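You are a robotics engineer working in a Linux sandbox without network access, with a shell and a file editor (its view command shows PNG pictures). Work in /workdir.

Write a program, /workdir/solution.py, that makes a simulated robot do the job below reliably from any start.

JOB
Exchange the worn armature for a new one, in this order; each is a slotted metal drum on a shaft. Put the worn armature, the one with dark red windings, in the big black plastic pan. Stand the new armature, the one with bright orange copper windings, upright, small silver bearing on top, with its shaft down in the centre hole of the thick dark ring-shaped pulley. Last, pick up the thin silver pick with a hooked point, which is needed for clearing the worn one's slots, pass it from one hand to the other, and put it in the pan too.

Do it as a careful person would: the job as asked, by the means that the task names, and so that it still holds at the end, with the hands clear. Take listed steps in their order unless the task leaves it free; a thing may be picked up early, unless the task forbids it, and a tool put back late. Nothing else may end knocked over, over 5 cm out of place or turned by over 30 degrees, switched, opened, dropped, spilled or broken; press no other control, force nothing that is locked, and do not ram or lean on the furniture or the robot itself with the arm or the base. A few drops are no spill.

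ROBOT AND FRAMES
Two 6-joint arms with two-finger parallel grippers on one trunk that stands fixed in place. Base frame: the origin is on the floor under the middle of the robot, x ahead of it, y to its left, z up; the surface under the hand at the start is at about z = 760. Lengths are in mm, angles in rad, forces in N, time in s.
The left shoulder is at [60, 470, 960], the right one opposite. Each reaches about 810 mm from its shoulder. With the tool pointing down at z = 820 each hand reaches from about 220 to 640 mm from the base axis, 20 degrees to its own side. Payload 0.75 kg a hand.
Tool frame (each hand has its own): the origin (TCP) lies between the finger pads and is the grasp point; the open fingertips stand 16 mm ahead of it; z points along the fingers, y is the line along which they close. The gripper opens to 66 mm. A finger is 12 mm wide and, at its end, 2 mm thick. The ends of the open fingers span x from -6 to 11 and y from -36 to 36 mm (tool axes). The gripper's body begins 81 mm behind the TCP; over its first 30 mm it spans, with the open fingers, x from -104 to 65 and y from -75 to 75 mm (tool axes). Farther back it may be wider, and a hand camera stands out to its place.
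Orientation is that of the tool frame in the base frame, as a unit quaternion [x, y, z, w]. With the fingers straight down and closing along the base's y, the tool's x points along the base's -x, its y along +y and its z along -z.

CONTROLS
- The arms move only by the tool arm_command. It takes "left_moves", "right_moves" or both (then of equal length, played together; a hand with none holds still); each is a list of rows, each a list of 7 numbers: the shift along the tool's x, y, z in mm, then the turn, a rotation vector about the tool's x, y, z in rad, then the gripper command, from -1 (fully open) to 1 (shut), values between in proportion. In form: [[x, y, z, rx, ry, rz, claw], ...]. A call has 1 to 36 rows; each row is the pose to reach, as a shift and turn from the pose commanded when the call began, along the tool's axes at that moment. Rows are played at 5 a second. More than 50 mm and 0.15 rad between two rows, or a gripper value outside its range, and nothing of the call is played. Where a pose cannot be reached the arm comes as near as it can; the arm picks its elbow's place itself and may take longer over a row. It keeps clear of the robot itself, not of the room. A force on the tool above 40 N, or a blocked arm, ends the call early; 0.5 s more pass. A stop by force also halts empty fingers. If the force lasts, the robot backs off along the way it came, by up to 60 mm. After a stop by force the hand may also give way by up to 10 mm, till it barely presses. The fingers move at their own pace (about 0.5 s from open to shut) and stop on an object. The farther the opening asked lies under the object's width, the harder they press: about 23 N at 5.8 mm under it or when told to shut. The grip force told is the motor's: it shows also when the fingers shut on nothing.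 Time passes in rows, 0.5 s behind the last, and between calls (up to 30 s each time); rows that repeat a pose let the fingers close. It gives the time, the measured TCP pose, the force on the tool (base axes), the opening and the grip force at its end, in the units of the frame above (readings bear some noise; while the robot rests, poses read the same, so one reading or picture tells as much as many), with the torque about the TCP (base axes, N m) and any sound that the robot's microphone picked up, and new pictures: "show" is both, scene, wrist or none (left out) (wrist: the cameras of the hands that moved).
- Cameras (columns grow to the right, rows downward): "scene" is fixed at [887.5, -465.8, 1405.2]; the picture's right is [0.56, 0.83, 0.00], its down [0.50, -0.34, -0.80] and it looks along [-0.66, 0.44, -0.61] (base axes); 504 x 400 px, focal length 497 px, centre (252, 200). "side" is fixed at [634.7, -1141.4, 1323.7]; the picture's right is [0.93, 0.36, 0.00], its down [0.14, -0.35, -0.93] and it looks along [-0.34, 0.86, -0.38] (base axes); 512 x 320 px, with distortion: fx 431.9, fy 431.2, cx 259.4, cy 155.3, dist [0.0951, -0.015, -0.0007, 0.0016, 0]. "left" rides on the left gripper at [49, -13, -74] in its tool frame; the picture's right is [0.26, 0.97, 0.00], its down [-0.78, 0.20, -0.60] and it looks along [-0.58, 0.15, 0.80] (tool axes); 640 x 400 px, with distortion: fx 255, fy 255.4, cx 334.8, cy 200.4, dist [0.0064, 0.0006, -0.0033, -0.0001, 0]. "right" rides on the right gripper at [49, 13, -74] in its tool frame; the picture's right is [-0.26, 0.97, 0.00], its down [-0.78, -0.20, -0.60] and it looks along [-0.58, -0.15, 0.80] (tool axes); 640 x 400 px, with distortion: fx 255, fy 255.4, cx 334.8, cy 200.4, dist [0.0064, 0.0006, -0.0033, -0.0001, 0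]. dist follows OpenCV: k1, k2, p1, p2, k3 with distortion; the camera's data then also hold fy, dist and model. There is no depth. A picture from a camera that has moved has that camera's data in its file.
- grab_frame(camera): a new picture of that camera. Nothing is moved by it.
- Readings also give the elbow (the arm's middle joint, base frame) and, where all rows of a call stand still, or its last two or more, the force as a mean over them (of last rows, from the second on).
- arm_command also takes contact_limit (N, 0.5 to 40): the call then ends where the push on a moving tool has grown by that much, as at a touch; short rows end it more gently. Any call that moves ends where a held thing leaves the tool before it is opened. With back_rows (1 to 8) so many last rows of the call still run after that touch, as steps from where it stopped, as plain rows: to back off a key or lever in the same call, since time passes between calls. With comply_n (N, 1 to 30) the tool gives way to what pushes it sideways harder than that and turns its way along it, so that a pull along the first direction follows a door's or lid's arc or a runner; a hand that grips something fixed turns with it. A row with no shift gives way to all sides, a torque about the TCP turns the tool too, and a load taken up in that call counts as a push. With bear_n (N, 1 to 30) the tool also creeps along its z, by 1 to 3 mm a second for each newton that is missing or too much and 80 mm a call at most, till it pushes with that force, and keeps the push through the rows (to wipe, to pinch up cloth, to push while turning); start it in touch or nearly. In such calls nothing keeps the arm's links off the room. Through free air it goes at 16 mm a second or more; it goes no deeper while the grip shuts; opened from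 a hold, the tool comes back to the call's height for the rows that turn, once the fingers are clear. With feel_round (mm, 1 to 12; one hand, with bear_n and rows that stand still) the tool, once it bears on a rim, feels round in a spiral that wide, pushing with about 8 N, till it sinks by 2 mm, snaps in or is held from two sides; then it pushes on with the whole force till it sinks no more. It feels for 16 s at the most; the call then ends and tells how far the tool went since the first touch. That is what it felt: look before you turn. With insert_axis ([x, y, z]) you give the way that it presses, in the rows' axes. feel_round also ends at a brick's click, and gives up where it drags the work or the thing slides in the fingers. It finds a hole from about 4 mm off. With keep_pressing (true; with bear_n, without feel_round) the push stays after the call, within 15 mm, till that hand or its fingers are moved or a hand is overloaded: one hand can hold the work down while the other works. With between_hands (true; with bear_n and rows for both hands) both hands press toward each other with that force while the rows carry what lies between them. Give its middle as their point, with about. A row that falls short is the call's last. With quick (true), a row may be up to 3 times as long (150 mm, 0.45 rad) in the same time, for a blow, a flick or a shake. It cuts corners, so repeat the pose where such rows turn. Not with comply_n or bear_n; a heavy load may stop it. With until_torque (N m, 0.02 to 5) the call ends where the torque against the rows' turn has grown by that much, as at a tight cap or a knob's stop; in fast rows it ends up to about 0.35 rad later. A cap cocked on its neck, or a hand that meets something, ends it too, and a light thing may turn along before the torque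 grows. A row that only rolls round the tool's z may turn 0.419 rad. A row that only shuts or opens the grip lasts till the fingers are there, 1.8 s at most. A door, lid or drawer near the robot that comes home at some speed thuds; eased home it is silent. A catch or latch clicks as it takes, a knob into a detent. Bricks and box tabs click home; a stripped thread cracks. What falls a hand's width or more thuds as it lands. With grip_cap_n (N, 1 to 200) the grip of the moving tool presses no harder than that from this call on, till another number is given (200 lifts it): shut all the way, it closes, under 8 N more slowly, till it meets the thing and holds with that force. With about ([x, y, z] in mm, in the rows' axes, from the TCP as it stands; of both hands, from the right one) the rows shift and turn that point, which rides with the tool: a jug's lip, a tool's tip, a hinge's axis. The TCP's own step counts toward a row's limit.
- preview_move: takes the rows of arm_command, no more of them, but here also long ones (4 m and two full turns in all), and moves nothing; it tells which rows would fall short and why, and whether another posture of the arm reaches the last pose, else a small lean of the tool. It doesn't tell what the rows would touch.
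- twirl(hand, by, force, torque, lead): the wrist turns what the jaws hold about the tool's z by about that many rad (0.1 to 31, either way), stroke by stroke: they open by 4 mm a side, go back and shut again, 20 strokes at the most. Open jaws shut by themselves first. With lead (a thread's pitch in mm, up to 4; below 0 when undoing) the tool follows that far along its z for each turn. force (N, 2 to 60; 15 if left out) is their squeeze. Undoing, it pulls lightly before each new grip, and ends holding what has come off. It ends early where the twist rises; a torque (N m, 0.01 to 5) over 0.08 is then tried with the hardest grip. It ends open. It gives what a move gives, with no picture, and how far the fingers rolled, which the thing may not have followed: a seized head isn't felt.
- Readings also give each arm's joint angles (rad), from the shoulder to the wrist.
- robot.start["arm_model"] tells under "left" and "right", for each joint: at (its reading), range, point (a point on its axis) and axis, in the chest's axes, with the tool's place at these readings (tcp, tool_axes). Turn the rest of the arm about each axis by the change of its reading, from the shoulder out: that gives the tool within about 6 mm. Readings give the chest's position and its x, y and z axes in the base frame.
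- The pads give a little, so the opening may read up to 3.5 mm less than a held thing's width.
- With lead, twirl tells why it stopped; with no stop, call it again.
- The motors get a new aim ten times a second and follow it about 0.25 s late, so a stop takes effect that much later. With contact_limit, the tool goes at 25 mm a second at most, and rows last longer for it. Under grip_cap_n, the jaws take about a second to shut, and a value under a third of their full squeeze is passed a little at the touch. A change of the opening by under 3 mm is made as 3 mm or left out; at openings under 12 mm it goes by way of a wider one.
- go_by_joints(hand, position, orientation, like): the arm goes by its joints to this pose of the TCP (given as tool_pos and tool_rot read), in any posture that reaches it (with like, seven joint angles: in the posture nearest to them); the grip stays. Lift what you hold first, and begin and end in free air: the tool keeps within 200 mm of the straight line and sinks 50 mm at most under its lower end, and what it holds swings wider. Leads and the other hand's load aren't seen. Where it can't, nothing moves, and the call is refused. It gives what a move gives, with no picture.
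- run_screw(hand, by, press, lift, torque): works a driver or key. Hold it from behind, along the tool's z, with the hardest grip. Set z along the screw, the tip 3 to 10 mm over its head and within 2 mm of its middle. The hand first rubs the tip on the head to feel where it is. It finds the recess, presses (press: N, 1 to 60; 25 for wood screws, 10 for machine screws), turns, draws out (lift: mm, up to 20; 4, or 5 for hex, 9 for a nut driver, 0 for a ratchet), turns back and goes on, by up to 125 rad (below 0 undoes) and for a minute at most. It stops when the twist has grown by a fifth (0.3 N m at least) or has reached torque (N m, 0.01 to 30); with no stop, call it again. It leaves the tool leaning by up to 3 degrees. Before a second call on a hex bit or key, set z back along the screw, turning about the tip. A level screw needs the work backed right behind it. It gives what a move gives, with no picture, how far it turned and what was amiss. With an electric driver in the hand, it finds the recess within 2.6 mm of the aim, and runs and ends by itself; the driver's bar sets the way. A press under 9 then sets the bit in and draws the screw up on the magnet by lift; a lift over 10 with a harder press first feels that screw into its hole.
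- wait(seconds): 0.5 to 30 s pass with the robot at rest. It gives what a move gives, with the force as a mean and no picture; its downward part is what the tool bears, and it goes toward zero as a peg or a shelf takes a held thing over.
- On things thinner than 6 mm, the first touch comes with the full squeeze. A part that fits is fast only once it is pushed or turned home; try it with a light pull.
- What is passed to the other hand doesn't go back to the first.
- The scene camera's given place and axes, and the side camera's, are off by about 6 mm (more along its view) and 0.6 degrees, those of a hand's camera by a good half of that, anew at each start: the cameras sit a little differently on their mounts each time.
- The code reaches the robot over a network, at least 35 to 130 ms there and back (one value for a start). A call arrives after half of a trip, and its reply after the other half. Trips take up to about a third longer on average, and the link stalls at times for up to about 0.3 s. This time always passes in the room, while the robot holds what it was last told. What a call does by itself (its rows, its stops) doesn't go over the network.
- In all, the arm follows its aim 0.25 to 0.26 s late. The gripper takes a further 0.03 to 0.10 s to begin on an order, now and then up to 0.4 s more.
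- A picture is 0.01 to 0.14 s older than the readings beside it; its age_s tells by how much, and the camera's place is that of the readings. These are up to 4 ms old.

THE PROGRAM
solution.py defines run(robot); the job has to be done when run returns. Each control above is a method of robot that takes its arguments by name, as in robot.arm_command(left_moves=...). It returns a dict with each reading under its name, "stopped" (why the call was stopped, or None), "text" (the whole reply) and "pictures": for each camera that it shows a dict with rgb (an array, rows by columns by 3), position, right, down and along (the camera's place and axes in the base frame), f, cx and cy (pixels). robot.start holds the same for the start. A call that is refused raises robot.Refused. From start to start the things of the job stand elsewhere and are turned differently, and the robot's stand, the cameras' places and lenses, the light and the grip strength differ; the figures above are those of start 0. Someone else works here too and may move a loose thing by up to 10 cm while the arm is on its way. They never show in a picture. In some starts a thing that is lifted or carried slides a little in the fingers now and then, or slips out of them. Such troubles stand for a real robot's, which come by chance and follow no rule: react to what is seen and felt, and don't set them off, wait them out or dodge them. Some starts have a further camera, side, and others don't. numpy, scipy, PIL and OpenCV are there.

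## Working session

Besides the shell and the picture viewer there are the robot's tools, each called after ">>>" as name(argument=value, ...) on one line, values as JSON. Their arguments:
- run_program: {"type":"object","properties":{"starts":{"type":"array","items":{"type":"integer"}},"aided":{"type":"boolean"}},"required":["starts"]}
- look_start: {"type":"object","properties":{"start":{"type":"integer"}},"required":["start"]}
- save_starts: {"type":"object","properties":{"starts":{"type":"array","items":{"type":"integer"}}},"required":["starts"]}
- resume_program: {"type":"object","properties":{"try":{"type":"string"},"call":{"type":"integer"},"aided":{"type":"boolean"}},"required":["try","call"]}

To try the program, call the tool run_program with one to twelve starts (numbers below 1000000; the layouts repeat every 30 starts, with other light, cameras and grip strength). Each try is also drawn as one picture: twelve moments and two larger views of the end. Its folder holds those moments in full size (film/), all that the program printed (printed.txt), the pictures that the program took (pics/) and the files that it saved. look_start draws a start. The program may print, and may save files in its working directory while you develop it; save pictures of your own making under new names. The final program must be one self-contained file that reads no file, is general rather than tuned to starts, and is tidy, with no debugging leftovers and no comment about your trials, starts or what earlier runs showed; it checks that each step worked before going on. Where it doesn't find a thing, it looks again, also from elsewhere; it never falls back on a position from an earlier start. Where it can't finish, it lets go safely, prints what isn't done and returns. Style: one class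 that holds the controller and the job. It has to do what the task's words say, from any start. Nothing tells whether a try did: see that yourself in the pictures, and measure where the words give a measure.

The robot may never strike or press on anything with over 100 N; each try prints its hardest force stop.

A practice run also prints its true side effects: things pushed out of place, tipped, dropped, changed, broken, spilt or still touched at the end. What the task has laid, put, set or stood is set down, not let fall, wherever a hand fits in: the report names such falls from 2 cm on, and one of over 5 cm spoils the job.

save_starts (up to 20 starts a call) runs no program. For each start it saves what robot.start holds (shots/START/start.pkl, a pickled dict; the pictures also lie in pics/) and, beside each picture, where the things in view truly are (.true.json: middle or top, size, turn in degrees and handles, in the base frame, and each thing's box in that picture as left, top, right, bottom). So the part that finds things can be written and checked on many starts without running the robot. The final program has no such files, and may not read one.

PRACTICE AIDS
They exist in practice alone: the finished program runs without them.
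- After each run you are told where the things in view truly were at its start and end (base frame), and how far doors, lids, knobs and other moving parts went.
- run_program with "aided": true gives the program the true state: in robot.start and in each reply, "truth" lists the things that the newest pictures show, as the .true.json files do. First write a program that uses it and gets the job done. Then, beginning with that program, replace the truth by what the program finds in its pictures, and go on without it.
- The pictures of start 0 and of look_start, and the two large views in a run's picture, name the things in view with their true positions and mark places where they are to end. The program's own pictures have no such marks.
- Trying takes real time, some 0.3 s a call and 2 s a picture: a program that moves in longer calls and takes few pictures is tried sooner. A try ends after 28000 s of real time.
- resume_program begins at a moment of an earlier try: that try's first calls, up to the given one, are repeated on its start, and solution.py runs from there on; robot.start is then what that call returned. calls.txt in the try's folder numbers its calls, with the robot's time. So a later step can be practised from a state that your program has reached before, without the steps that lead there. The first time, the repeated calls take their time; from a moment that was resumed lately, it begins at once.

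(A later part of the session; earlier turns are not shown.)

```bash
cd /workdir; cat dev/vis.py dev/det.py dev/arm.py
```

```text
from itertools import product
from types import SimpleNamespace

import cv2
import numpy as np
from scipy.integrate import cumulative_trapezoid
from scipy.ndimage import gaussian_filter1d
from scipy.spatial.transform import Rotation

BENCH = 760.0
UP = np.array([0.0, 0.0, 1.0])


def unit(v):
    return np.asarray(v, float) / max(np.linalg.norm(v), 1e-9)


def rot(v):
    """Rotation matrix of a rotation vector."""
    return cv2.Rodrigues(np.array(v, float))[0]


def rotvec(R):
    return Rotation.from_matrix(R).as_rotvec()


def swing(a, b):
    """The smallest rotation that turns direction a into direction b."""
    n = np.cross(unit(a), unit(b))
    return rot(unit(n) * np.arctan2(np.linalg.norm(n), unit(a) @ unit(b)))


def ring(r, z):
    a = np.arange(40) * np.pi / 20
    return np.c_[r * np.cos(a), r * np.sin(a), np.full(40, z)]


def rounded(length, width, r, z):
    a = (np.arange(4)[:, None] + np.linspace(0, 1, 7)).ravel() * np.pi / 2
    corner = np.repeat([[1, 1], [-1, 1], [-1, -1], [1, -1]], 7, axis=0) * [length / 2 - r, width / 2 - r]
    return np.c_[corner + r * np.c_[np.cos(a), np.sin(a)], np.full(28, z)]


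def turned(*steps):
    """A body of revolution as a stack of convex parts: (points, material)."""
    return [(np.vstack([ring(r0, z0), ring(r1, z1)]), material) for z0, r0, z1, r1, material in steps]


def armature(winding):
    return turned((0, 4.7, 34, 4.7, 'shaft'), (34, 27.7, 44, 31, winding), (44, 38, 64, 38, 'metal'),
                  (64, 31.4, 72.5, 29.3, winding), (72.5, 20, 81, 14, winding), (81, 13, 91.5, 13, 'commutator'),
                  (95.5, 11, 103, 11, 'metal'), (103, 4.7, 110, 4.7, 'shaft'))


MODELS = {
    'worn': armature('wine'),
    'new': armature('copper'),
    'pulley': turned((0, 52, 35, 52, 'black'), (36, 40.3, 36, 40.3, 'plate'), (35, 22.5, 35, 22.5, 'seal'),
                     (35, 17.5, 35, 17.5, 'bore')),
    'pan': [(np.vstack([rounded(191, 131, 24, 0), rounded(220, 160, 30, 55), rounded(220, 160, 30, 58)]), 'black')],
}
PICK = [(points[:, [2, 0, 1]], part) for points, part in turned((-52, 1.5, -25.5, 1.5, 'shank'), (-25.5, 3.5, 25.5, 3.5, 'handle'))]
FINGER = np.array([[-2, 0, 16], [8.1, 0, 16], [-2, 2.05, 16], [7.8, 2.05, 16], [-21.7, 5.5, -38],
                   [22.1, 5.5, -38], [-21.7, 25.7, -38], [18.65, 25.7, -38]])
FINGER_ROOT = np.array([[x, y, z] for x in (-23, 23) for y in (4, 28) for z in (-38, -62)])


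def fingers(gap, parts=(FINGER,)):
    return [((part + [0, gap / 2 - 0.1, 0]) * [1, side, 1], 'black') for side in (1, -1) for part in parts]


def ramp(x, low, high):
    return np.clip((x - low) / (high - low), 0, 1)


def camera(picture):
    """An undistorted picture with its pinhole camera; free marks the pixels that may be used."""
    K = np.array([[picture['f'], 0, picture['cx'] - 0.5],
                  [0, picture.get('fy', picture['f']), picture['cy'] - 0.5], [0, 0, 1]])
    rgb = picture['rgb']
    if 'dist' in picture:
        maps = cv2.initUndistortRectifyMap(K, np.array(picture['dist'], float), None, K, rgb.shape[1::-1], cv2.CV_32FC1)
        rgb = cv2.remap(rgb, *maps, cv2.INTER_CUBIC, borderMode=cv2.BORDER_REPLICATE)
    u, _, vt = np.linalg.svd(np.array([picture['right'], picture['down'], picture['along']], float))
    cam = SimpleNamespace(K=K, R=u @ vt, p=np.array(picture['position'], float), rgb=rgb,
                          free=np.ones(rgb.shape[:2], np.uint8))
    smooth = cv2.GaussianBlur(rgb.astype(np.float32), (0, 0), 0.6)
    mix = np.float32([[1 / 3, 1, 0], [1 / 3, -1, 1], [1 / 3, 0, -1]])
    cam.level, cam.tone = smooth / 255 @ mix, np.log(smooth + 6) @ mix
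    strip = sample(cam.tone, project(cam, level_grid([230, -520], [480, 520], 5, BENCH)), cv2.INTER_NEAREST)
    warmth = strip[..., 1] + strip[..., 2]
    wood = (strip[..., 0] > 4.5) & (strip[..., 0] < 5.4) & (warmth > 0.25) & (warmth < 0.7)
    cam.tone -= np.median(strip[wood], axis=0) if wood.sum() > 100 else np.float32([5.1, 0.25, 0.2])
    light, red, yellow = cam.tone.transpose(2, 0, 1)
    cam.looks = {
        'copper': ramp(red, 0.15, 0.35) * ramp(yellow, 0.03, 0.15) * ramp(red - yellow / 2, 0.05, 0.15),
        'wine': ramp(red - yellow, 0.15, 0.3) * ramp(red, -0.05, 0.05) * ramp(yellow, 0.15, 0.05) * ramp(light, -0.6, -0.9),
        'black': ramp(light, -0.45, -0.8) * ramp(red, 0.2, 0.08),
        'plate': ramp(yellow, -0.1, -0.18) * ramp(red, 0.15, 0.05) * ramp(light, -1.5, -1.1) * ramp(light, 0.3, 0.1),
        'metal': ramp(light, -0.1, -0.4) * ramp(red, 0.35, 0.2),
        'bench': ramp(light, -0.6, -0.3) * ramp(red, 0.22, 0.1),
    }
    return cam


def level_grid(low, high, step, z):
    x, y = np.meshgrid(np.arange(low[0], high[0] + 0.01, step), np.arange(low[1], high[1] + 0.01, step))
    return np.dstack([x, y, np.full_like(x, z)])


def project(cam, points):
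    q = (points - cam.p) @ (cam.K @ cam.R).T
    return q[..., :2] / np.maximum(q[..., 2:], 1.0)


def ray(cam, pixel):
    return unit(cam.R.T @ np.linalg.solve(cam.K, [pixel[0], pixel[1], 1.0]))


def on_level(cam, pixel, z):
    d = ray(cam, pixel)
    return cam.p + d * (z - cam.p[2]) / min(d[2], -0.05)


def sample(image, pixels, method=cv2.INTER_LINEAR):
    pixels = np.float32(pixels)
    return cv2.remap(image, pixels[..., 0], pixels[..., 1], method)


def render(cam, model, R, p):
    """For each pixel, the number (from 1) of the model's part that shows there."""
    parts = np.zeros(cam.free.shape, np.uint8)
    height = (cam.p - p) @ R[:, 2]
    below = sum(points[:, 2].min() < height for points, _ in model)
    for i in [*range(len(model) - 1, below - 1, -1), *range(below)]:
        corners = np.clip(project(cam, model[i][0] @ R.T + p), -4000, 4000)
        cv2.fillConvexPoly(parts, cv2.convexHull(np.int32(corners * 16 + 0.5)), i + 1, cv2.LINE_8, 4)
    return parts


def blank(cam, model, R, p, margin=2):
    """Leave the pixels that a model covers out of use."""
    cam.free[cv2.dilate(render(cam, model, R, p), np.ones((2 * margin + 1,) * 2)) > 0] = 0


def edges(cam, model, R, p, reach, skip=()):
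    """Visible outline points of a model: place, normal, offset of the nearest edge (px), weight, part."""
    parts, rows = render(cam, model, R, p), [np.zeros((0, 8))]
    materials = np.array([''] + [material for _, material in model])
    steps = np.arange(-np.ceil(reach) - 2, np.ceil(reach) + 2.1, 0.5)
    for i, (points, material) in enumerate(model):
        world = points @ R.T + p
        hull = world[cv2.convexHull(np.float32(project(cam, world)), returnPoints=False).ravel()]
        hull = np.vstack([hull, hull[:1]])
        depth = (hull - cam.p) @ cam.R[2]
        if material in skip or len(hull) < 4 or depth.min() < 10:
            continue
        sides = np.diff(project(cam, hull), axis=0)
        lengths = np.linalg.norm(sides, axis=1) + 1e-9
        run = np.r_[0, np.cumsum(lengths)]
        count = int(np.clip(run[-1] / 2.5, 16, 300))
        at = (np.arange(count) + 0.5) * run[-1] / count
        j = np.searchsorted(run, at) - 1
        share = (at - run[j]) / lengths[j]
        share = share / depth[j + 1] / (share / depth[j + 1] + (1 - share) / depth[j])
        place = hull[j] + (hull[j + 1] - hull[j]) * share[:, None]
        pixel, tangent = project(cam, place)[:, None], (sides[j] / lengths[j, None])[:, None]
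        normal = tangent[..., ::-1] * [1, -1]
        line = pixel + normal * steps[:, None]
        inner, outer = sample(parts, pixel + normal * [[-1.2], [1.2]], cv2.INTER_NEAREST).T
        shown = (inner == i + 1) & (materials[outer] != material) & sample(cam.free, line, cv2.INTER_NEAREST).all(axis=1)
        if shown.sum() < 3:
            continue
        strip = sum(sample(cam.level, line + tangent * shift) for shift in (-0.8, 0, 0.8)) / 3
        rise = (strip[:, 4:] - strip[:, :-4]) * [1, 1.5, 1.5] * shown[:, None, None]
        rise = gaussian_filter1d(rise, 1.6, axis=0, mode='wrap')
        rise = np.linalg.norm(rise, axis=2) / np.maximum(gaussian_filter1d(shown * 1.0, 1.6, mode='wrap'), 0.3)[:, None]
        peaks = (rise[:, 1:-1] >= rise[:, 2:]) & (rise[:, 1:-1] > rise[:, :-2])
        worth = peaks * np.sqrt(rise[:, 1:-1]) * np.exp(-0.75 * (steps[3:-3] / reach) ** 2)
        k, n = worth.argmax(axis=1) + 1, np.arange(count)
        before, peak, after = rise[n, k - 1], rise[n, k], rise[n, k + 1]
        offset = steps[k + 2] + np.clip(0.25 * (before - after) / np.minimum(before - 2 * peak + after, -1e-6), -0.5, 0.5)
        weight = np.clip(peak / (strip[n, k + 2, 0] + 0.15) / 0.2, 0, 1) * peaks.any(axis=1)
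        rows.append(np.c_[place, normal[:, 0], offset, weight * min(1, run[-1] / count / 2.5), np.full(count, i)][shown])
    return np.vstack(rows)


def edge_jacobian(cam, found, centre):
    """Pixels that each outline point moves along its normal per shift (mm) and turn about centre (rad)."""
    M = cam.K @ cam.R
    q, normal = (found[:, :3] - cam.p) @ M.T, found[:, 3:5]
    shift = (normal @ M[:2] - (normal * q[:, :2]).sum(axis=1)[:, None] / q[:, 2:] * M[2]) / q[:, 2:]
    return np.c_[shift, np.cross(found[:, :3] - centre, shift)]


def fit(cam, model, R, p, spread, reaches=(6, 4, 3, 2, 2, 1.5), skip=(), keep=None):
    """Move a model onto the picture's edges; spread is how far its shift and turn are known already."""
    prior, total = np.diag(1 / np.square(spread)), np.zeros(6)
    middle = np.vstack([points for points, _ in model]).mean(axis=0)
    support, info, found = 0.0, prior, np.zeros((0, 8))
    for reach in reaches:
        found = edges(cam, model, R, p, reach, skip)
        if keep:
            found = found[keep((found[:, :3] - p) @ R)]
        if len(found) < 12:
            return SimpleNamespace(R=R, p=p, support=0.0, info=prior, found=found)
        centre = R @ middle + p
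        J, weight = edge_jacobian(cam, found, centre), found[:, 6]
        for _ in range(4):
            info = (J.T * weight) @ J / 4
            step = np.linalg.solve(info + prior, (J.T * weight) @ found[:, 5] / 4 - prior @ total)
            weight = found[:, 6] / (1 + np.square((found[:, 5] - J @ step) / (0.3 + reach / 4)))
        total += step
        R = rot(step[3:]) @ R
        p, support = centre + step[:3] - R @ middle, weight.mean()
    return SimpleNamespace(R=R, p=p, support=support, info=info, found=found)


def mount_error(cam, gap):
    """Where a camera, given in its tool frame, truly sees the fingers."""
    model = fingers(gap)

    def keep(points):
        return points[:, 2] > np.where(points[:, 0] < 0, -34, -10)

    outline = edges(cam, model, np.eye(3), np.zeros(3), 1)
    outline = outline[keep(outline)][::3]
    shifts = np.mgrid[-18:18.1:1.5, -12:12.1:1.2, -18:18.1:1.5].reshape(3, -1).T
    pixels, bright = project(cam, outline[:, :3] + shifts[:, None]), cv2.GaussianBlur(cam.level[..., 0], (0, 0), 1.2)
    contrast = sample(bright, pixels + 2.5 * outline[:, 3:5]) - sample(bright, pixels - 2.5 * outline[:, 3:5])
    shift = shifts[np.clip(contrast, -0.1, 0.25).mean(axis=1).argmax()]
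    return fit(cam, model, np.eye(3), shift, [20, 20, 20, 0.006, 0.006, 0.006], (4, 3, 2, 1.5, 1.5), keep=keep)
from vis import *

SIGNS = {'worn': ('wine', 55, 30), 'new': ('copper', 55, 30), 'pulley': ('plate', 36, 42), 'pan': ('black', 35, 85)}
LYING = (0.92, np.pi / 2, 2.18)
FIXED_SPREAD = (15, 15, 2, 0.01, 0.01, 0.1)


def points_of(model):
    return np.vstack([points for points, _ in model])


def resting(name, place, floor):
    """The poses in which a thing can rest on a level floor with its middle over a place."""
    turns = [np.eye(3)]
    if name == 'pan':
        turns = [rot(UP * yaw) for yaw in np.arange(20) * np.pi / 20]
    elif name != 'pulley':
        turns += [rot(UP * yaw) @ rot([0, tilt, 0]) for tilt in LYING for yaw in np.arange(24) * np.pi / 12]
    points = points_of(MODELS[name])
    return [(R, np.r_[place[:2] - 55 * R[:2, 2], floor - (points @ R[2]).min()]) for R in turns]


def match(cam, name, poses, slack):
    """Colour agreement (0 to 1) and pose of the best few poses, each shifted across the view by up to slack."""
    model, (sign, _, radius) = MODELS[name], SIGNS[name]
    middle = points_of(model).mean(axis=0)
    centre = np.mean([R @ middle + p for R, p in poses], axis=0)
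    scale, distance = (30 + radius) / 32, np.linalg.norm(centre - cam.p)
    pad, f = int(slack / scale), distance / scale
    aimed = SimpleNamespace(K=np.array([[f, 0, 48], [0, f, 48], [0, 0, 1]]), p=cam.p, free=np.ones((96, 96)),
                            R=cam.R @ swing(cam.R[2], centre - cam.p).T)
    u, v = np.meshgrid(*[np.arange(-48 - pad, 48 + pad)] * 2)
    sight = np.dstack([u * scale, v * scale, np.full(u.shape, distance)]) @ aimed.R
    pixels = project(cam, cam.p + sight)
    kinds = [sign, 'black' if name == 'pulley' else 'metal', 'bench']
    seen = np.dstack([sample((2 * cam.looks[kind] - 1) * cam.free, pixels) for kind in kinds])
    if name == 'pan':
        seen[cam.p[0] + sight[..., 0] * (BENCH + 58 - cam.p[2]) / np.minimum(sight[..., 2], -1) < 175] = 0
    results = []
    for R, p in poses:
        parts = render(aimed, model, R, p)
        wanted = np.float32([[0, 0, 0]] + [[m == kinds[0], 0.6 * (m == kinds[1]), 0] for _, m in model])[parts]
        wanted[..., 2] = 0.3 * ((cv2.dilate(parts, np.ones((7, 7))) > 0) & (parts == 0))
        _, score, _, (x, y) = cv2.minMaxLoc(cv2.matchTemplate(seen, wanted, cv2.TM_CCORR))
        results.append((score, score / wanted.sum(), R, p + np.array([x - pad, y - pad, 0]) * scale @ aimed.R))
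    return [result[1:] for result in sorted(results, key=lambda result: -result[0])]


def seeds(cam, name):
    """Places on the bench that show a patch of the thing's colour and size."""
    sign, height, radius = SIGNS[name]
    grid = level_grid([222, -720], [720, 720], 6, BENCH + height)
    view = sample(cam.looks[sign] * cam.free, project(cam, grid))
    patch = cv2.GaussianBlur(view, (0, 0), radius / 12) - cv2.GaussianBlur(view, (0, 0), radius / 4)
    peaks = (patch == cv2.dilate(patch, np.ones((13, 13)))) & (patch > 0.08)
    return grid[peaks][np.argsort(-patch[peaks])][:3]


def refine(cam, name, poses, slack, spread, needed=0.4):
    """The best fit that starts from one of these poses, or None."""
    best = None
    for colour, R, p in match(cam, name, poses, slack)[:3]:
        if colour > 0.15:
            found = fit(cam, MODELS[name], R, p, spread, (5, 3, 2, 2, 1.5))
            found.worth = found.support + colour / 2
            if found.support > needed and (best is None or found.worth > best.worth):
                best = found
    return best


def find(cam, name, spread, floor=BENCH):
    """The thing at rest as this picture shows it, or None."""
    results, points = [], points_of(MODELS[name])
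    for seed in seeds(cam, name):
        colour, R, p = match(cam, name, resting(name, seed, floor), 40)[0]
        if colour > 0.1:
            height = floor - (points @ R[2]).min() + 55 * R[2, 2]
            place = on_level(cam, project(cam, p + 55 * R[:, 2]), height)
            results.append(refine(cam, name, resting(name, place, floor), 12, spread))
    return max(filter(None, results), key=lambda found: found.worth, default=None)


def oddness(cam, pixels, step):
    """How much each of a grid's pixels differs from its surroundings in the way that bare steel does."""
    tone = sample(np.dstack([cam.tone[..., 0] * 50, (cam.tone[..., 1] + cam.tone[..., 2]) * 150]) + 160, pixels)
    size = int(13 / step) * 2 + 1
    light, warmth = (t - cv2.medianBlur(np.uint8(np.clip(t, 0, 255)), size) for t in tone.transpose(2, 0, 1))
    return np.clip(ramp(np.abs(light), 4, 16) + ramp(-warmth, 4, 16), 0, 1)


def trace_pick(cam, low, high, z, ground, step, yaws, shown=1.0):
    """Score and pose (middle of the handle, x away from the hook) of the likeliest pick in a level area."""
    grid = level_grid(np.subtract(low, 76), np.add(high, 76), step, z)
    pixels, half, best = project(cam, grid), int(76 / step), (-9.0, None)
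    odd, free = oddness(cam, pixels, step), np.float32(sample(cam.free, pixels, cv2.INTER_NEAREST))
    steel = np.float32(odd * free)
    clutter = np.float32(np.where(free, np.maximum(odd, 0.7 - sample(cam.looks[ground], pixels)), 0.25))
    u, v = np.meshgrid(*[np.arange(-half, half + 1) * step] * 2)

    def mean(image, weights):
        return cv2.matchTemplate(image, np.float32(weights / weights.sum()), cv2.TM_CCORR)

    for yaw in yaws:
        x, y = u * np.cos(yaw) + v * np.sin(yaw), v * np.cos(yaw) - u * np.sin(yaw)
        radius = np.where(x > -25.5, 3.5, 1.7)
        body = ramp(np.abs(x + 15.2), 41.2, 40.2) * ramp(np.abs(y) - radius, 1, -1) / np.sqrt(radius)
        sides = [mean(clutter, (np.abs(side * y - radius - 4.2) < 3) & (np.abs(x + 13) < 39)) for side in (1, -1)]
        ends = (np.abs(y) < 4) & ((np.abs(x - 32) < 5) | (np.abs(x + 70) < 5))
        scores = mean(steel, body) / np.maximum(mean(free, body), shown) - 0.9 * np.maximum(*sides) - 0.6 * mean(clutter, ends)
        _, score, _, (i, j) = cv2.minMaxLoc(scores)
        if score > best[0]:
            best = score, (rot(UP * yaw), grid[j + half, i + half])
    return best


def find_pick(cam, low, high, z=BENCH + 3.5, ground='bench'):
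    """Score and pose of the pick lying in an area."""
    _, (R, p) = trace_pick(cam, low, high, z, ground, 1.6, np.arange(60) * np.pi / 30)
    yaws = np.arctan2(R[1, 0], R[0, 0]) + np.add.outer([0, np.pi], np.arange(-0.075, 0.08, 0.025)).ravel()
    middle = p[:2] - 15 * R[:2, 0]
    return trace_pick(cam, middle - 28, middle + 28, z, ground, 0.7, yaws)


def follow_pick(cam, pose, z=BENCH + 3.5, ground='bench'):
    """Score and pose of the pick close to where it was seen last."""
    (R, p), turns = pose, np.arange(-0.2, 0.21, 0.025)
    return trace_pick(cam, p[:2] - 20, p[:2] + 20, z, ground, 0.7, np.arctan2(R[1, 0], R[0, 0]) + turns, 0.65)
from det import *

ARMATURES = ('worn', 'new')
DOWN = np.diag([-1.0, 1.0, -1.0])
SIDEWAYS = np.array([0.0, 1.0, 0.0])
JOINT_AXES = np.array([UP, SIDEWAYS, SIDEWAYS, UP, SIDEWAYS, UP])
JOINT_LOW = np.array([-2.9, -1.5, 0.45, -2.8, 0.3, -2.8])
JOINT_HIGH = np.array([2.9, 1.36, 2.7, 2.8, 2.05, 2.8])
JOINT_ERROR = np.radians([1.5, 0.7, 0.7, 3.0, 1.5, 3.0])
# What a joint stays behind its aim (rad) after moving back and forward, and the part of it that grows with the lever (mm).
LAG = np.array([[-1, 14, -8, -1, -4, -1], [1, 19, 5, 1, 3, 1]]) * 1e-3
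OWN_SAG = np.array([[0, 8.4, 0, 0, 0, 0], [0, 2, 0, 0, 0, 0]]) * 1e-5
LOAD_SAG = np.array([[0, 2.8, 1.5, 3, 2, 0], [0, 1.2, 1, 3, 2, 0]]) * 1e-5


def forward(arm, q):
    """Tool orientation and place for six joint angles, with each joint's axis and a point on it."""
    R, p, axes, points = np.eye(3), arm.shoulder, [], []
    for axis, angle, length in zip(JOINT_AXES, q, (0, arm.links[0], 0, arm.links[1], 0, arm.links[2])):
        axes.append(R @ axis)
        points.append(p)
        R = R @ rot(axis * angle)
        p = p + R[:, 2] * length
    return R, p, np.array(axes), np.array(points)


def inverse(arm, R, p, straightest=0.1):
    """Joint angles for a tool pose, elbow up; out of reach, the arm is stretched towards it."""
    (upper, fore, hand), wrist = arm.links, p - R[:, 2] * arm.links[2] - arm.shoulder
    bend = np.arccos(np.clip((wrist @ wrist - upper ** 2 - fore ** 2) / (2 * upper * fore), -1, np.cos(straightest)))
    waist = np.arctan2(wrist[1], wrist[0])
    lift = np.arctan2(np.hypot(*wrist[:2]), wrist[2]) - np.arctan2(fore * np.sin(bend), upper + fore * np.cos(bend))
    W = (rot(UP * waist) @ rot(SIDEWAYS * (lift + bend))).T @ R
    return np.array([waist, lift, bend, np.arctan2(W[1, 2], W[0, 2]), np.arccos(np.clip(W[2, 2], -1, 1)),
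                     np.arctan2(W[2, 1], -W[2, 0])])


def friction(arm, q):
    """The lags of the joints after moving back and after moving forward."""
    _, p, axes, points = forward(arm, q)
    return LAG + (OWN_SAG + LOAD_SAG * (arm.held in ARMATURES)) * np.cross(axes, p - points)[:, 2]
```

```bash
cd /workdir; cat dev/probe.py dev/dig.py dev/sh.py dev/common.py dev/build.sh dev/t20.py dev/t16.py; ls runs
```

```text
import pickle as _pk
_fit_log=[]; _last=[None]
class Probe(Exchange):
    def __init__(s, robot):
        s.out=open('trace.txt','w'); s.truth={}; s.n=0; s.k=0
        s.note(robot.start)
        class R:
            start=robot.start; Refused=robot.Refused
            def __getattr__(_,name):
                def call(**kw):
                    s.n+=1; r=getattr(robot,name)(**kw); s.note(r); s.raw=r; return r
                return call
        super().__init__(R())
    def note(s,r):
        for t in r.get('truth') or []: s.truth[t['name']]=t
    def log(s,*a):
        with np.printoptions(precision=1,suppress=True,linewidth=200):
            print('[%d t%.0f]'%(s.n,s.reply['t']),*[('%.2f'%x if isinstance(x,float) else x) for x in a],file=s.out,flush=True)
    def tr(s,name):
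        t=s.truth.get({'worn':'armature','new':'new armature','pulley':'pulley','pan':'drain pan','pick':'hook pick'}[name])
        return 'true %s tilt %s yaw %s'%(np.int32(t['centre']),t['tilt'],t['yaw']) if t else ''
    def move(s,arm,*g,**k):
        q0=s.joints(arm); ok=super().move(arm,*g,**k); R,p=s.pose(arm)
        lag=(inverse(arm,*arm.aim)-inverse(arm,*s.reading(arm)))*1e3
        _,_,ax,pt=forward(arm,s.joints(arm))
        with open('lags.txt','a') as f: print(arm.name,arm.held,*(s.joints(arm)-(inverse(arm,*g[-2]) if len(g)>1 else q0))*1e3,*lag,*np.cross(ax,p-pt)[:,2],k.get('speed',28),file=f)
        s.log(' move',arm.name[0],np.int32(g[-1][1]),'err',p-g[-1][1],'%.1f'%np.degrees(np.linalg.norm(rotvec(R@g[-1][0].T))),'F',np.int32(s.reply[arm.name+'_ft_force']),'gap',s.opening(arm),'' if ok else 'STOP '+str(s.reply['stopped'] or s.reply['text'][:200]))
        return ok
    def grip(s,arm,*g,**k):
        ok=super().grip(arm,*g,**k); s.log(' grip',arm.name[0],np.int32(g),'F',np.int32(s.reply[arm.name+'_ft_force']),'gap',s.opening(arm),s.reply[arm.name+'_grasp_force'],'STOP '+s.reply['stopped'] if s.reply['stopped'] else ''); return ok
    def own_view(s,arm):
        c=super().own_view(arm); s.cam=c; pic=dict(s.raw['pictures'][arm.name]); pic['rgb']=cv2.imencode('.png',pic['rgb'])[1]; W=compose(s.pose(arm),arm.mount)
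        _pk.dump(dict(pic=pic,R=W[0].T,p=W[1],free=np.packbits(c.free),things=s.things,truth=s.truth,tool=s.pose(arm),mount=arm.mount,held=arm.held,grasp=getattr(arm,'grasp',None),gap=s.opening(arm),
            other=[(s.pose(a),s.opening(a),getattr(a,'grasp',None)) for a in (s.left,s.right) if a is not arm][0]),open('cam%03d.pkl'%s.n,'wb'))
        return c
    def shot(s,cam,name,pose,text=''):
        im=cam.rgb.copy()
        if pose is not None:
            if name=='pick':
                for a,b in (([25.5,0,0],[-25.5,0,0]),([-25.5,-5,0],[-25.5,5,0]),([-50,0,0],[-56,0,0])): cv2.line(im,*[tuple(np.int32(project(cam,pose[0]@x+pose[1])+.5)) for x in (a,b)],(0,255,255))
            else: im[cv2.Canny(render(cam,MODELS[name] if isinstance(name,str) else name,*pose)*25,5,5)>0]=(0,255,255)
        cv2.putText(im,'%d %s'%(s.n,text),(3,im.shape[0]-8),0,0.8,(255,255,0),2)
        s.k+=1; cv2.imwrite('shot%03d.jpg'%s.k,im[...,::-1])
    def spot(s,arm,name,cam=None):
        _fit_log.clear(); cam=cam or s.view(arm); ok=super().spot(arm,name,cam); t=s.things.get(name)
        s.log('spot#%d'%(s.k+1),arm.name[0],name,ok,t and s.middle(name),t and 'tilt %d az %d'%(np.degrees(tilt_of(t[0])),np.degrees(heading(t[0][:,0] if tilt_of(t[0])<0.3 else t[0][:,2]))),' '.join(_fit_log),s.tr(name),'off',np.degrees(s.state[arm.slot]))
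        s.shot(cam,name,t,'%s %s'%(name,ok)); return ok
    def measure_held(s,arm):
        _fit_log.clear(); _sup.clear(); nm=arm.held; ok=super().measure_held(arm); _fit_log.append('s%.2f>%.2f'%(_sup[0],max(_sup))); R,p=compose(arm.grasp,arm.end.frame); ax=R[:,2]; W=compose(s.pose(arm),arm.grasp)
        s.log('HELD#%d'%(s.k+1),ok,'neck',p,'pitch %.0f roll %.1f'%(np.degrees(np.arctan2(-ax[0],-ax[2])),np.degrees(np.arcsin(ax[1]))),'c',W[1]+55*W[0][:,2],'tilt %.0f'%np.degrees(tilt_of(W[0])),' '.join(_fit_log),s.tr(nm))
        s.shot(s.cam,nm,arm.grasp,'held %s'%ok); return ok
    def measure_offered(s,g,t):
        _sup.clear(); b=g.grasp; super().measure_offered(g,t); s.log('OFFER#%d'%(s.k+1),g.grasp[1]-b[1],np.degrees(rotvec(g.grasp[0]@b[0].T)),'s%.2f'%max(_sup),g.grasp is not b); s.shot(s.cam,PICK,g.grasp,'offer')
    def shifted(s,name):
        _sup.clear(); _fit_log.clear(); r=super().shifted(name); s.log('NOTE shifted' if r else 'unshifted',name,'s%.2f'%_sup[0] if _sup else '',*_fit_log,s.tr(name)); return r
    def pick_binned(s):
        _fit_log.clear(); r=super().pick_binned()
        if s.passed: s.log('pick_binned#%d'%(s.k+1),r,*_fit_log,s.tr('pick')); s.shot(s.cam,'pick',_last[0],'binned %s'%r)
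        return r
def _wrap(name):
    f=getattr(Exchange,name)
    def g(s,*a,**k):
        s.log('>>',name,*[x.name if hasattr(x,'name') else x for x in a if isinstance(x,str) or hasattr(x,'name')]); r=f(s,*a,**k)
        if isinstance(r,(bool,np.bool_)): s.log('<<',name,('yes' if r else 'no') if name in ('worn_binned','new_seated') else r)
        return r
    setattr(Probe,name,g)
for _n in [n for n in vars(Exchange) if n.split('_')[0] in ('bin','seat','take','pass','lay','carry','touch','let','overview','survey','locate','put','rehang','lower','worn','new','bring')and n!='new_arm']: _wrap(_n)
_refine,_find_pick=refine,find_pick
def refine(*a,**k):
    f=_refine(*a,**k); _fit_log.append('(s%.2f w%.2f)'%(f.support,f.worth) if f else '(-)'); return f
def find_pick(*a,**k):
    f=_find_pick(*a,**k); _last[0]=f[1]; _fit_log.append('(%.2f)'%f[0]); return f
_sup=[]; _fit=fit
def fit(*a,**k):
    f=_fit(*a,**k); _sup.append(f.support); return f
_follow=follow_pick
def follow_pick(*a,**k):
    f=_follow(*a,**k); _fit_log.append('(f%.2f)'%f[0]); return f
def run(robot):
    p=Probe(robot)
    try: p.run()
    except Exception as e:
        import traceback; p.log(traceback.format_exc()); print('CRASH',repr(e))
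import sys,glob,re
import numpy as np
for run in sorted(glob.glob('/workdir/runs/'+sys.argv[1]+'*'),key=lambda r:(r.split('/')[-1][:3],int(r.split('start')[1]))):
    try: L=open(run+'/trace.txt').read().split('\n')
    except FileNotFoundError: continue
    print('==',run.split('/')[-1]); ctx=''; last={}
    for l in L:
        if '>>' in l: ctx=l.split('>>')[1].strip()
        show='STOP' in l or 'False' in l or 'Error' in l or 'Unfinished' in l or 'NOTE' in l
        m=re.search(r'spot#\d+ (\w) (\w+) True \[(.*?)\].*true \[(.*?)\] tilt (\d+)',l)
        if m:
            e,t=np.array(m[3].split(),float),np.array(m[4].split(),float)
            if m[2] in last and np.linalg.norm(last[m[2]]-t)>12 and 'locate' not in ctx: show=True; l+=' MOVED'
            last[m[2]]=t
            if m[2]!='pick' and np.linalg.norm((e-t)[:2])>12 and int(l[1:].split()[0])>12: show=True
        m=re.search(r'HELD#\d+ True neck \[(.*?)\].* s(\S+)>(\S+)',l)
        if m and float(m[2])<0.46: show=True
        if show: print('  ',ctx[:18].ljust(18),re.sub(r'\s+',' ',l.split(' off [')[0])[:190])
import sys
from common import *
run=sorted(glob.glob('/workdir/runs/'+sys.argv[1]+'*'))[-1]
fs=sorted(glob.glob(run+'/**/shot*.jpg',recursive=True))
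sel=[]
for a in sys.argv[2:]:
    if '-' in a[1:]: lo,hi=a.split('-'); sel+=fs[int(lo)-1:int(hi)]
    else: sel.append(fs[int(a)-1 if int(a)>0 else int(a)])
ims=[rd(f) for f in sel or fs]
n=2 if len(ims)<=4 else 3 if len(ims)<=9 else 4
if n>2: ims=[cv2.resize(i,None,fx=2.4/n,fy=2.4/n,interpolation=cv2.INTER_AREA) for i in ims]
save('a',grid(ims,n)); print(run,len(fs))
import pickle, json, numpy as np, cv2, glob, os
def load(s):
    d=pickle.load(open(f'/workdir/shots/{s}/start.pkl','rb'))
    T={}
    for f in glob.glob(f'/workdir/shots/{s}/pics/*.true.json'):
        for t in json.load(open(f))['things']:
            T.setdefault(t['name'],t)
    return d,T
def save(name,rgb): cv2.imwrite(f'/workdir/view/{name}.png',rgb[:,:,::-1])
def grid(ims,n):
    h=max(i.shape[0] for i in ims); w=max(i.shape[1] for i in ims)
    rows=(len(ims)+n-1)//n
    G=np.zeros((rows*h,n*w,3),np.uint8)
    for k,i in enumerate(ims): G[k//n*h:k//n*h+i.shape[0],k%n*w:k%n*w+i.shape[1]]=i
    return G
def rd(p): return cv2.imread(p)[:,:,::-1].copy()
def runpics(run,names): return [rd(f'/workdir/runs/{run}/pics/{n}.png') for n in names]
def proj(c,P):
    R=np.array([c['right'],c['down'],c['along']],float); q=(np.asarray(P,float)-c['position'])@R.T
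    x=q[...,0]/q[...,2]; y=q[...,1]/q[...,2]
    if 'dist' in c:
        k1,k2,p1,p2,k3=c['dist']; r2=x*x+y*y; g=1+k1*r2+k2*r2*r2+k3*r2**3
        x,y=x*g+2*p1*x*y+p2*(r2+2*x*x), y*g+p1*(r2+2*y*y)+2*p2*x*y
    return np.stack([c['f']*x+c['cx'],c.get('fy',c['f'])*y+c['cy']],-1)
def rect(c,o,u,v,ur,vr,s):
    U,V=np.meshgrid(np.arange(ur[0],ur[1],1/s),np.arange(vr[1],vr[0],-1/s))
    p=proj(c,np.array(o)+U[...,None]*u+V[...,None]*v).astype(np.float32)
    return cv2.remap(c['rgb'],p[...,0],p[...,1],cv2.INTER_CUBIC)
def ticks(im,ur,vr,s,step=10):
    im=im.copy()
    for u in range(int(np.ceil(ur[0]/step))*step,int(ur[1]),step):
        x=int((u-ur[0])*s); cv2.putText(im,str(u),(x-8,12),0,0.35,(0,255,255),1)
        for v in range(int(np.ceil(vr[0]/step))*step,int(vr[1]),step): cv2.circle(im,(x,int((vr[1]-v)*s)),1,(0,255,255),-1)
    for v in range(int(np.ceil(vr[0]/step))*step,int(vr[1]),step): cv2.putText(im,str(v),(0,int((vr[1]-v)*s)+3),0,0.35,(0,255,255),1)
    return im
def loadcam(V,path,placed=True):
    d=pickle.load(open(path,'rb')); pic=dict(d['pic']); pic['rgb']=cv2.imdecode(pic['rgb'],1)
    c=V.camera(pic); c.R,c.p=d['R'],d['p']; c.free=np.unpackbits(d['free'])[:c.free.size].reshape(c.free.shape).copy()
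    return c,d
#!/bin/bash
# usage: build.sh extra files...
cd /workdir/dev
cat vis.py det.py arm.py ctl.py "$@" | grep -v '^from \(vis\|det\|arm\|ctl\) import' > ../solution.py
python -m py_compile ../solution.py
import sys,time; sys.path.insert(0,'/workdir')
from dbg import *
import subprocess; subprocess.run('cat vis.py det.py arm.py ctl.py job.py | grep -v "^from \\(vis\\|det\\|arm\\|ctl\\) import" > /tmp/sol.py',shell=True); sys.path.insert(0,'/tmp')
from sol import *
from collections import Counter
def setup(s):
    d,T=load(s); X=Exchange(SimpleNamespace(start=d))
    for n,m in (('armature','worn'),('new armature','new'),('pulley','pulley'),('drain pan','pan'),('hook pick','pick')):
        if n in T:
            R=rot(UP*np.radians(T[n]['yaw'])) if m in('pan','pick') else np.eye(3)
            X.things[m]=R,np.r_[T[n]['centre'][:2],763.5 if m=='pick' else 760]+(R[:,0]*19 if m=='pick' else 0)
    return X
def put(X,arm,pose):
    X.reply=dict(X.reply); X.reply[arm.name+'_tool_rot']=Rotation.from_matrix(pose[0]).as_quat(); X.reply[arm.name+'_tool_pos']=pose[1]
if __name__=='__main__':
  rng=np.random.default_rng(0); C=Counter(); tm=Counter()
  def timed(k,f):
    t=time.time(); r=f(); tm[k]=max(tm[k],round(time.time()-t,1)); return r
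  for s in range(30):
   for name in ('worn','new'):
    for rep in range(2):
        X=setup(s)
        if len(X.things)<5: continue
        p0=X.things.pop(name)[1]
        if name=='new': del X.things['worn']
        for _ in range(100):
            a=rng.uniform(0,7); place=p0+rng.uniform(0,130)*np.array([np.cos(a),np.sin(a),0])
            pose=resting(name,place,760)[rng.integers(49,73) if rng.random()<0.7 else rng.integers(1,49)]
            if X.clearance(outline(name,pose))>0 and not X.in_pan(place,20) and 250<place[0]<X.things['pulley'][1][0]+60: break
        X.things[name]=pose
        arms=[X.right] if name=='worn' else X.arms
        plans=[(timed('hold',lambda:X.plan_hold(a,name)),a) for a in arms]
        (c,plan),arm=min(plans,key=lambda x:x[0][0]+2*(x[1] is X.right))
        tag=(name,int(np.degrees(tilt_of(pose[0]))),arm.name,plan and ('neck' if plan[0] is NECK else 'stub'))
        if plan is None: C[tag]+=1; print('none',s,name,place,np.degrees(heading(pose[0][:,2]))); continue
        end,hold=plan; tool=compose(pose,hold); lean=np.degrees(tilt_of(-tool[0]))
        mid=X.middle(name); del X.things[name]
        arm.held,arm.end,arm.grasp=name,end,invert(hold); R=tool[0]; up=(R,np.r_[mid[:2],760+end.length+30]-R@PINCH); put(X,arm,up)
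        pitch,plumb=pitch_of(compose(arm.grasp,end.frame)[0][:,2]),pitch_of(R[2]); arm.grasp=pivoted(arm.grasp,np.clip(pitch,plumb-.4,plumb+.4)-pitch)
        hang=np.degrees(tilt_of(compose(compose(up,arm.grasp),end.frame)[0]))
        if name=='worn':
            Rp,pp=X.things['pan']; c2,pl=timed('pan',lambda:X.plan_laying(arm,[np.r_[pp[:2]+Rp[:2,0]*x,PAN_FLOOR] for x in (-45,-30,30,45)],end.rest))
        elif end is STUB:
            def retake(pose):
                return min(X.hand_cost(arm,h,44)+X.strain(arm,backed(h,75)) for h in [compose(pose,pinch(NECK,a,b)) for a,b in ((0,1.15),(np.pi,-1.15))])
            c2,pl=timed('aside',lambda:X.plan_laying(arm,X.bench_places(),np.pi/2,retake))
        else: c2,pl=timed('seat',lambda:X.plan_seat(arm,arm.grasp))
        C[tag+(pl is not None,)]+=1
        if rep==0 and s%3==0: print(s,tag,'cost %.1f lean %.0f hang %.0f liftstrain %.1f next %.1f'%(c,lean,hang,X.strain(arm,up),c2))
  for k in sorted(C,key=str): print(k,C[k])
  print(tm)
from dbg import *
import ctl as V, sys, time
for path in sorted(glob.glob('../runs/00[78]*/cam*.pkl')):
    d=pickle.load(open(path,'rb'))
    if d['held'] not in ('worn','new'): continue
    c,d=loadcam(V,path); c.R,c.p=d['mount'][0].T,d['mount'][1]
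    t=d['truth']['armature' if d['held']=='worn' else 'new armature']
    res=[]; t0=time.time()
    for a in np.arange(-0.3,0.31,0.075):
        f=V.fit(c,V.MODELS[d['held']],*V.pivoted(d['grasp'],a),(3,1.5,3,0.03,0.1,0.03),(5,3,2,2,1.5))
        ax=f.R[:,2]; res.append((f.support,np.degrees(np.arctan2(-ax[0],-ax[2])),f.p+87*ax,np.degrees(V.tilt_of(d['tool'][0]@f.R))))
    print(path[8:],'true tilt',t['tilt'],' '.join('%.2f:%.0f'%r[:2] for r in res),'best',max(res,key=lambda r:r[0])[2],'tilt %.0f'%max(res,key=lambda r:r[0])[3],'%.1fs'%(time.time()-t0))
003_start0
004_start4
005_start1
005_start14
005_start3
005_start4
005_start7
006_start3
007_start3
008_start3
009_start0
009_start1
009_start2
009_start4
009_start5
009_start6
009_start7
009_start8
010_start10
010_start11
010_start12
010_start13
010_start9
```

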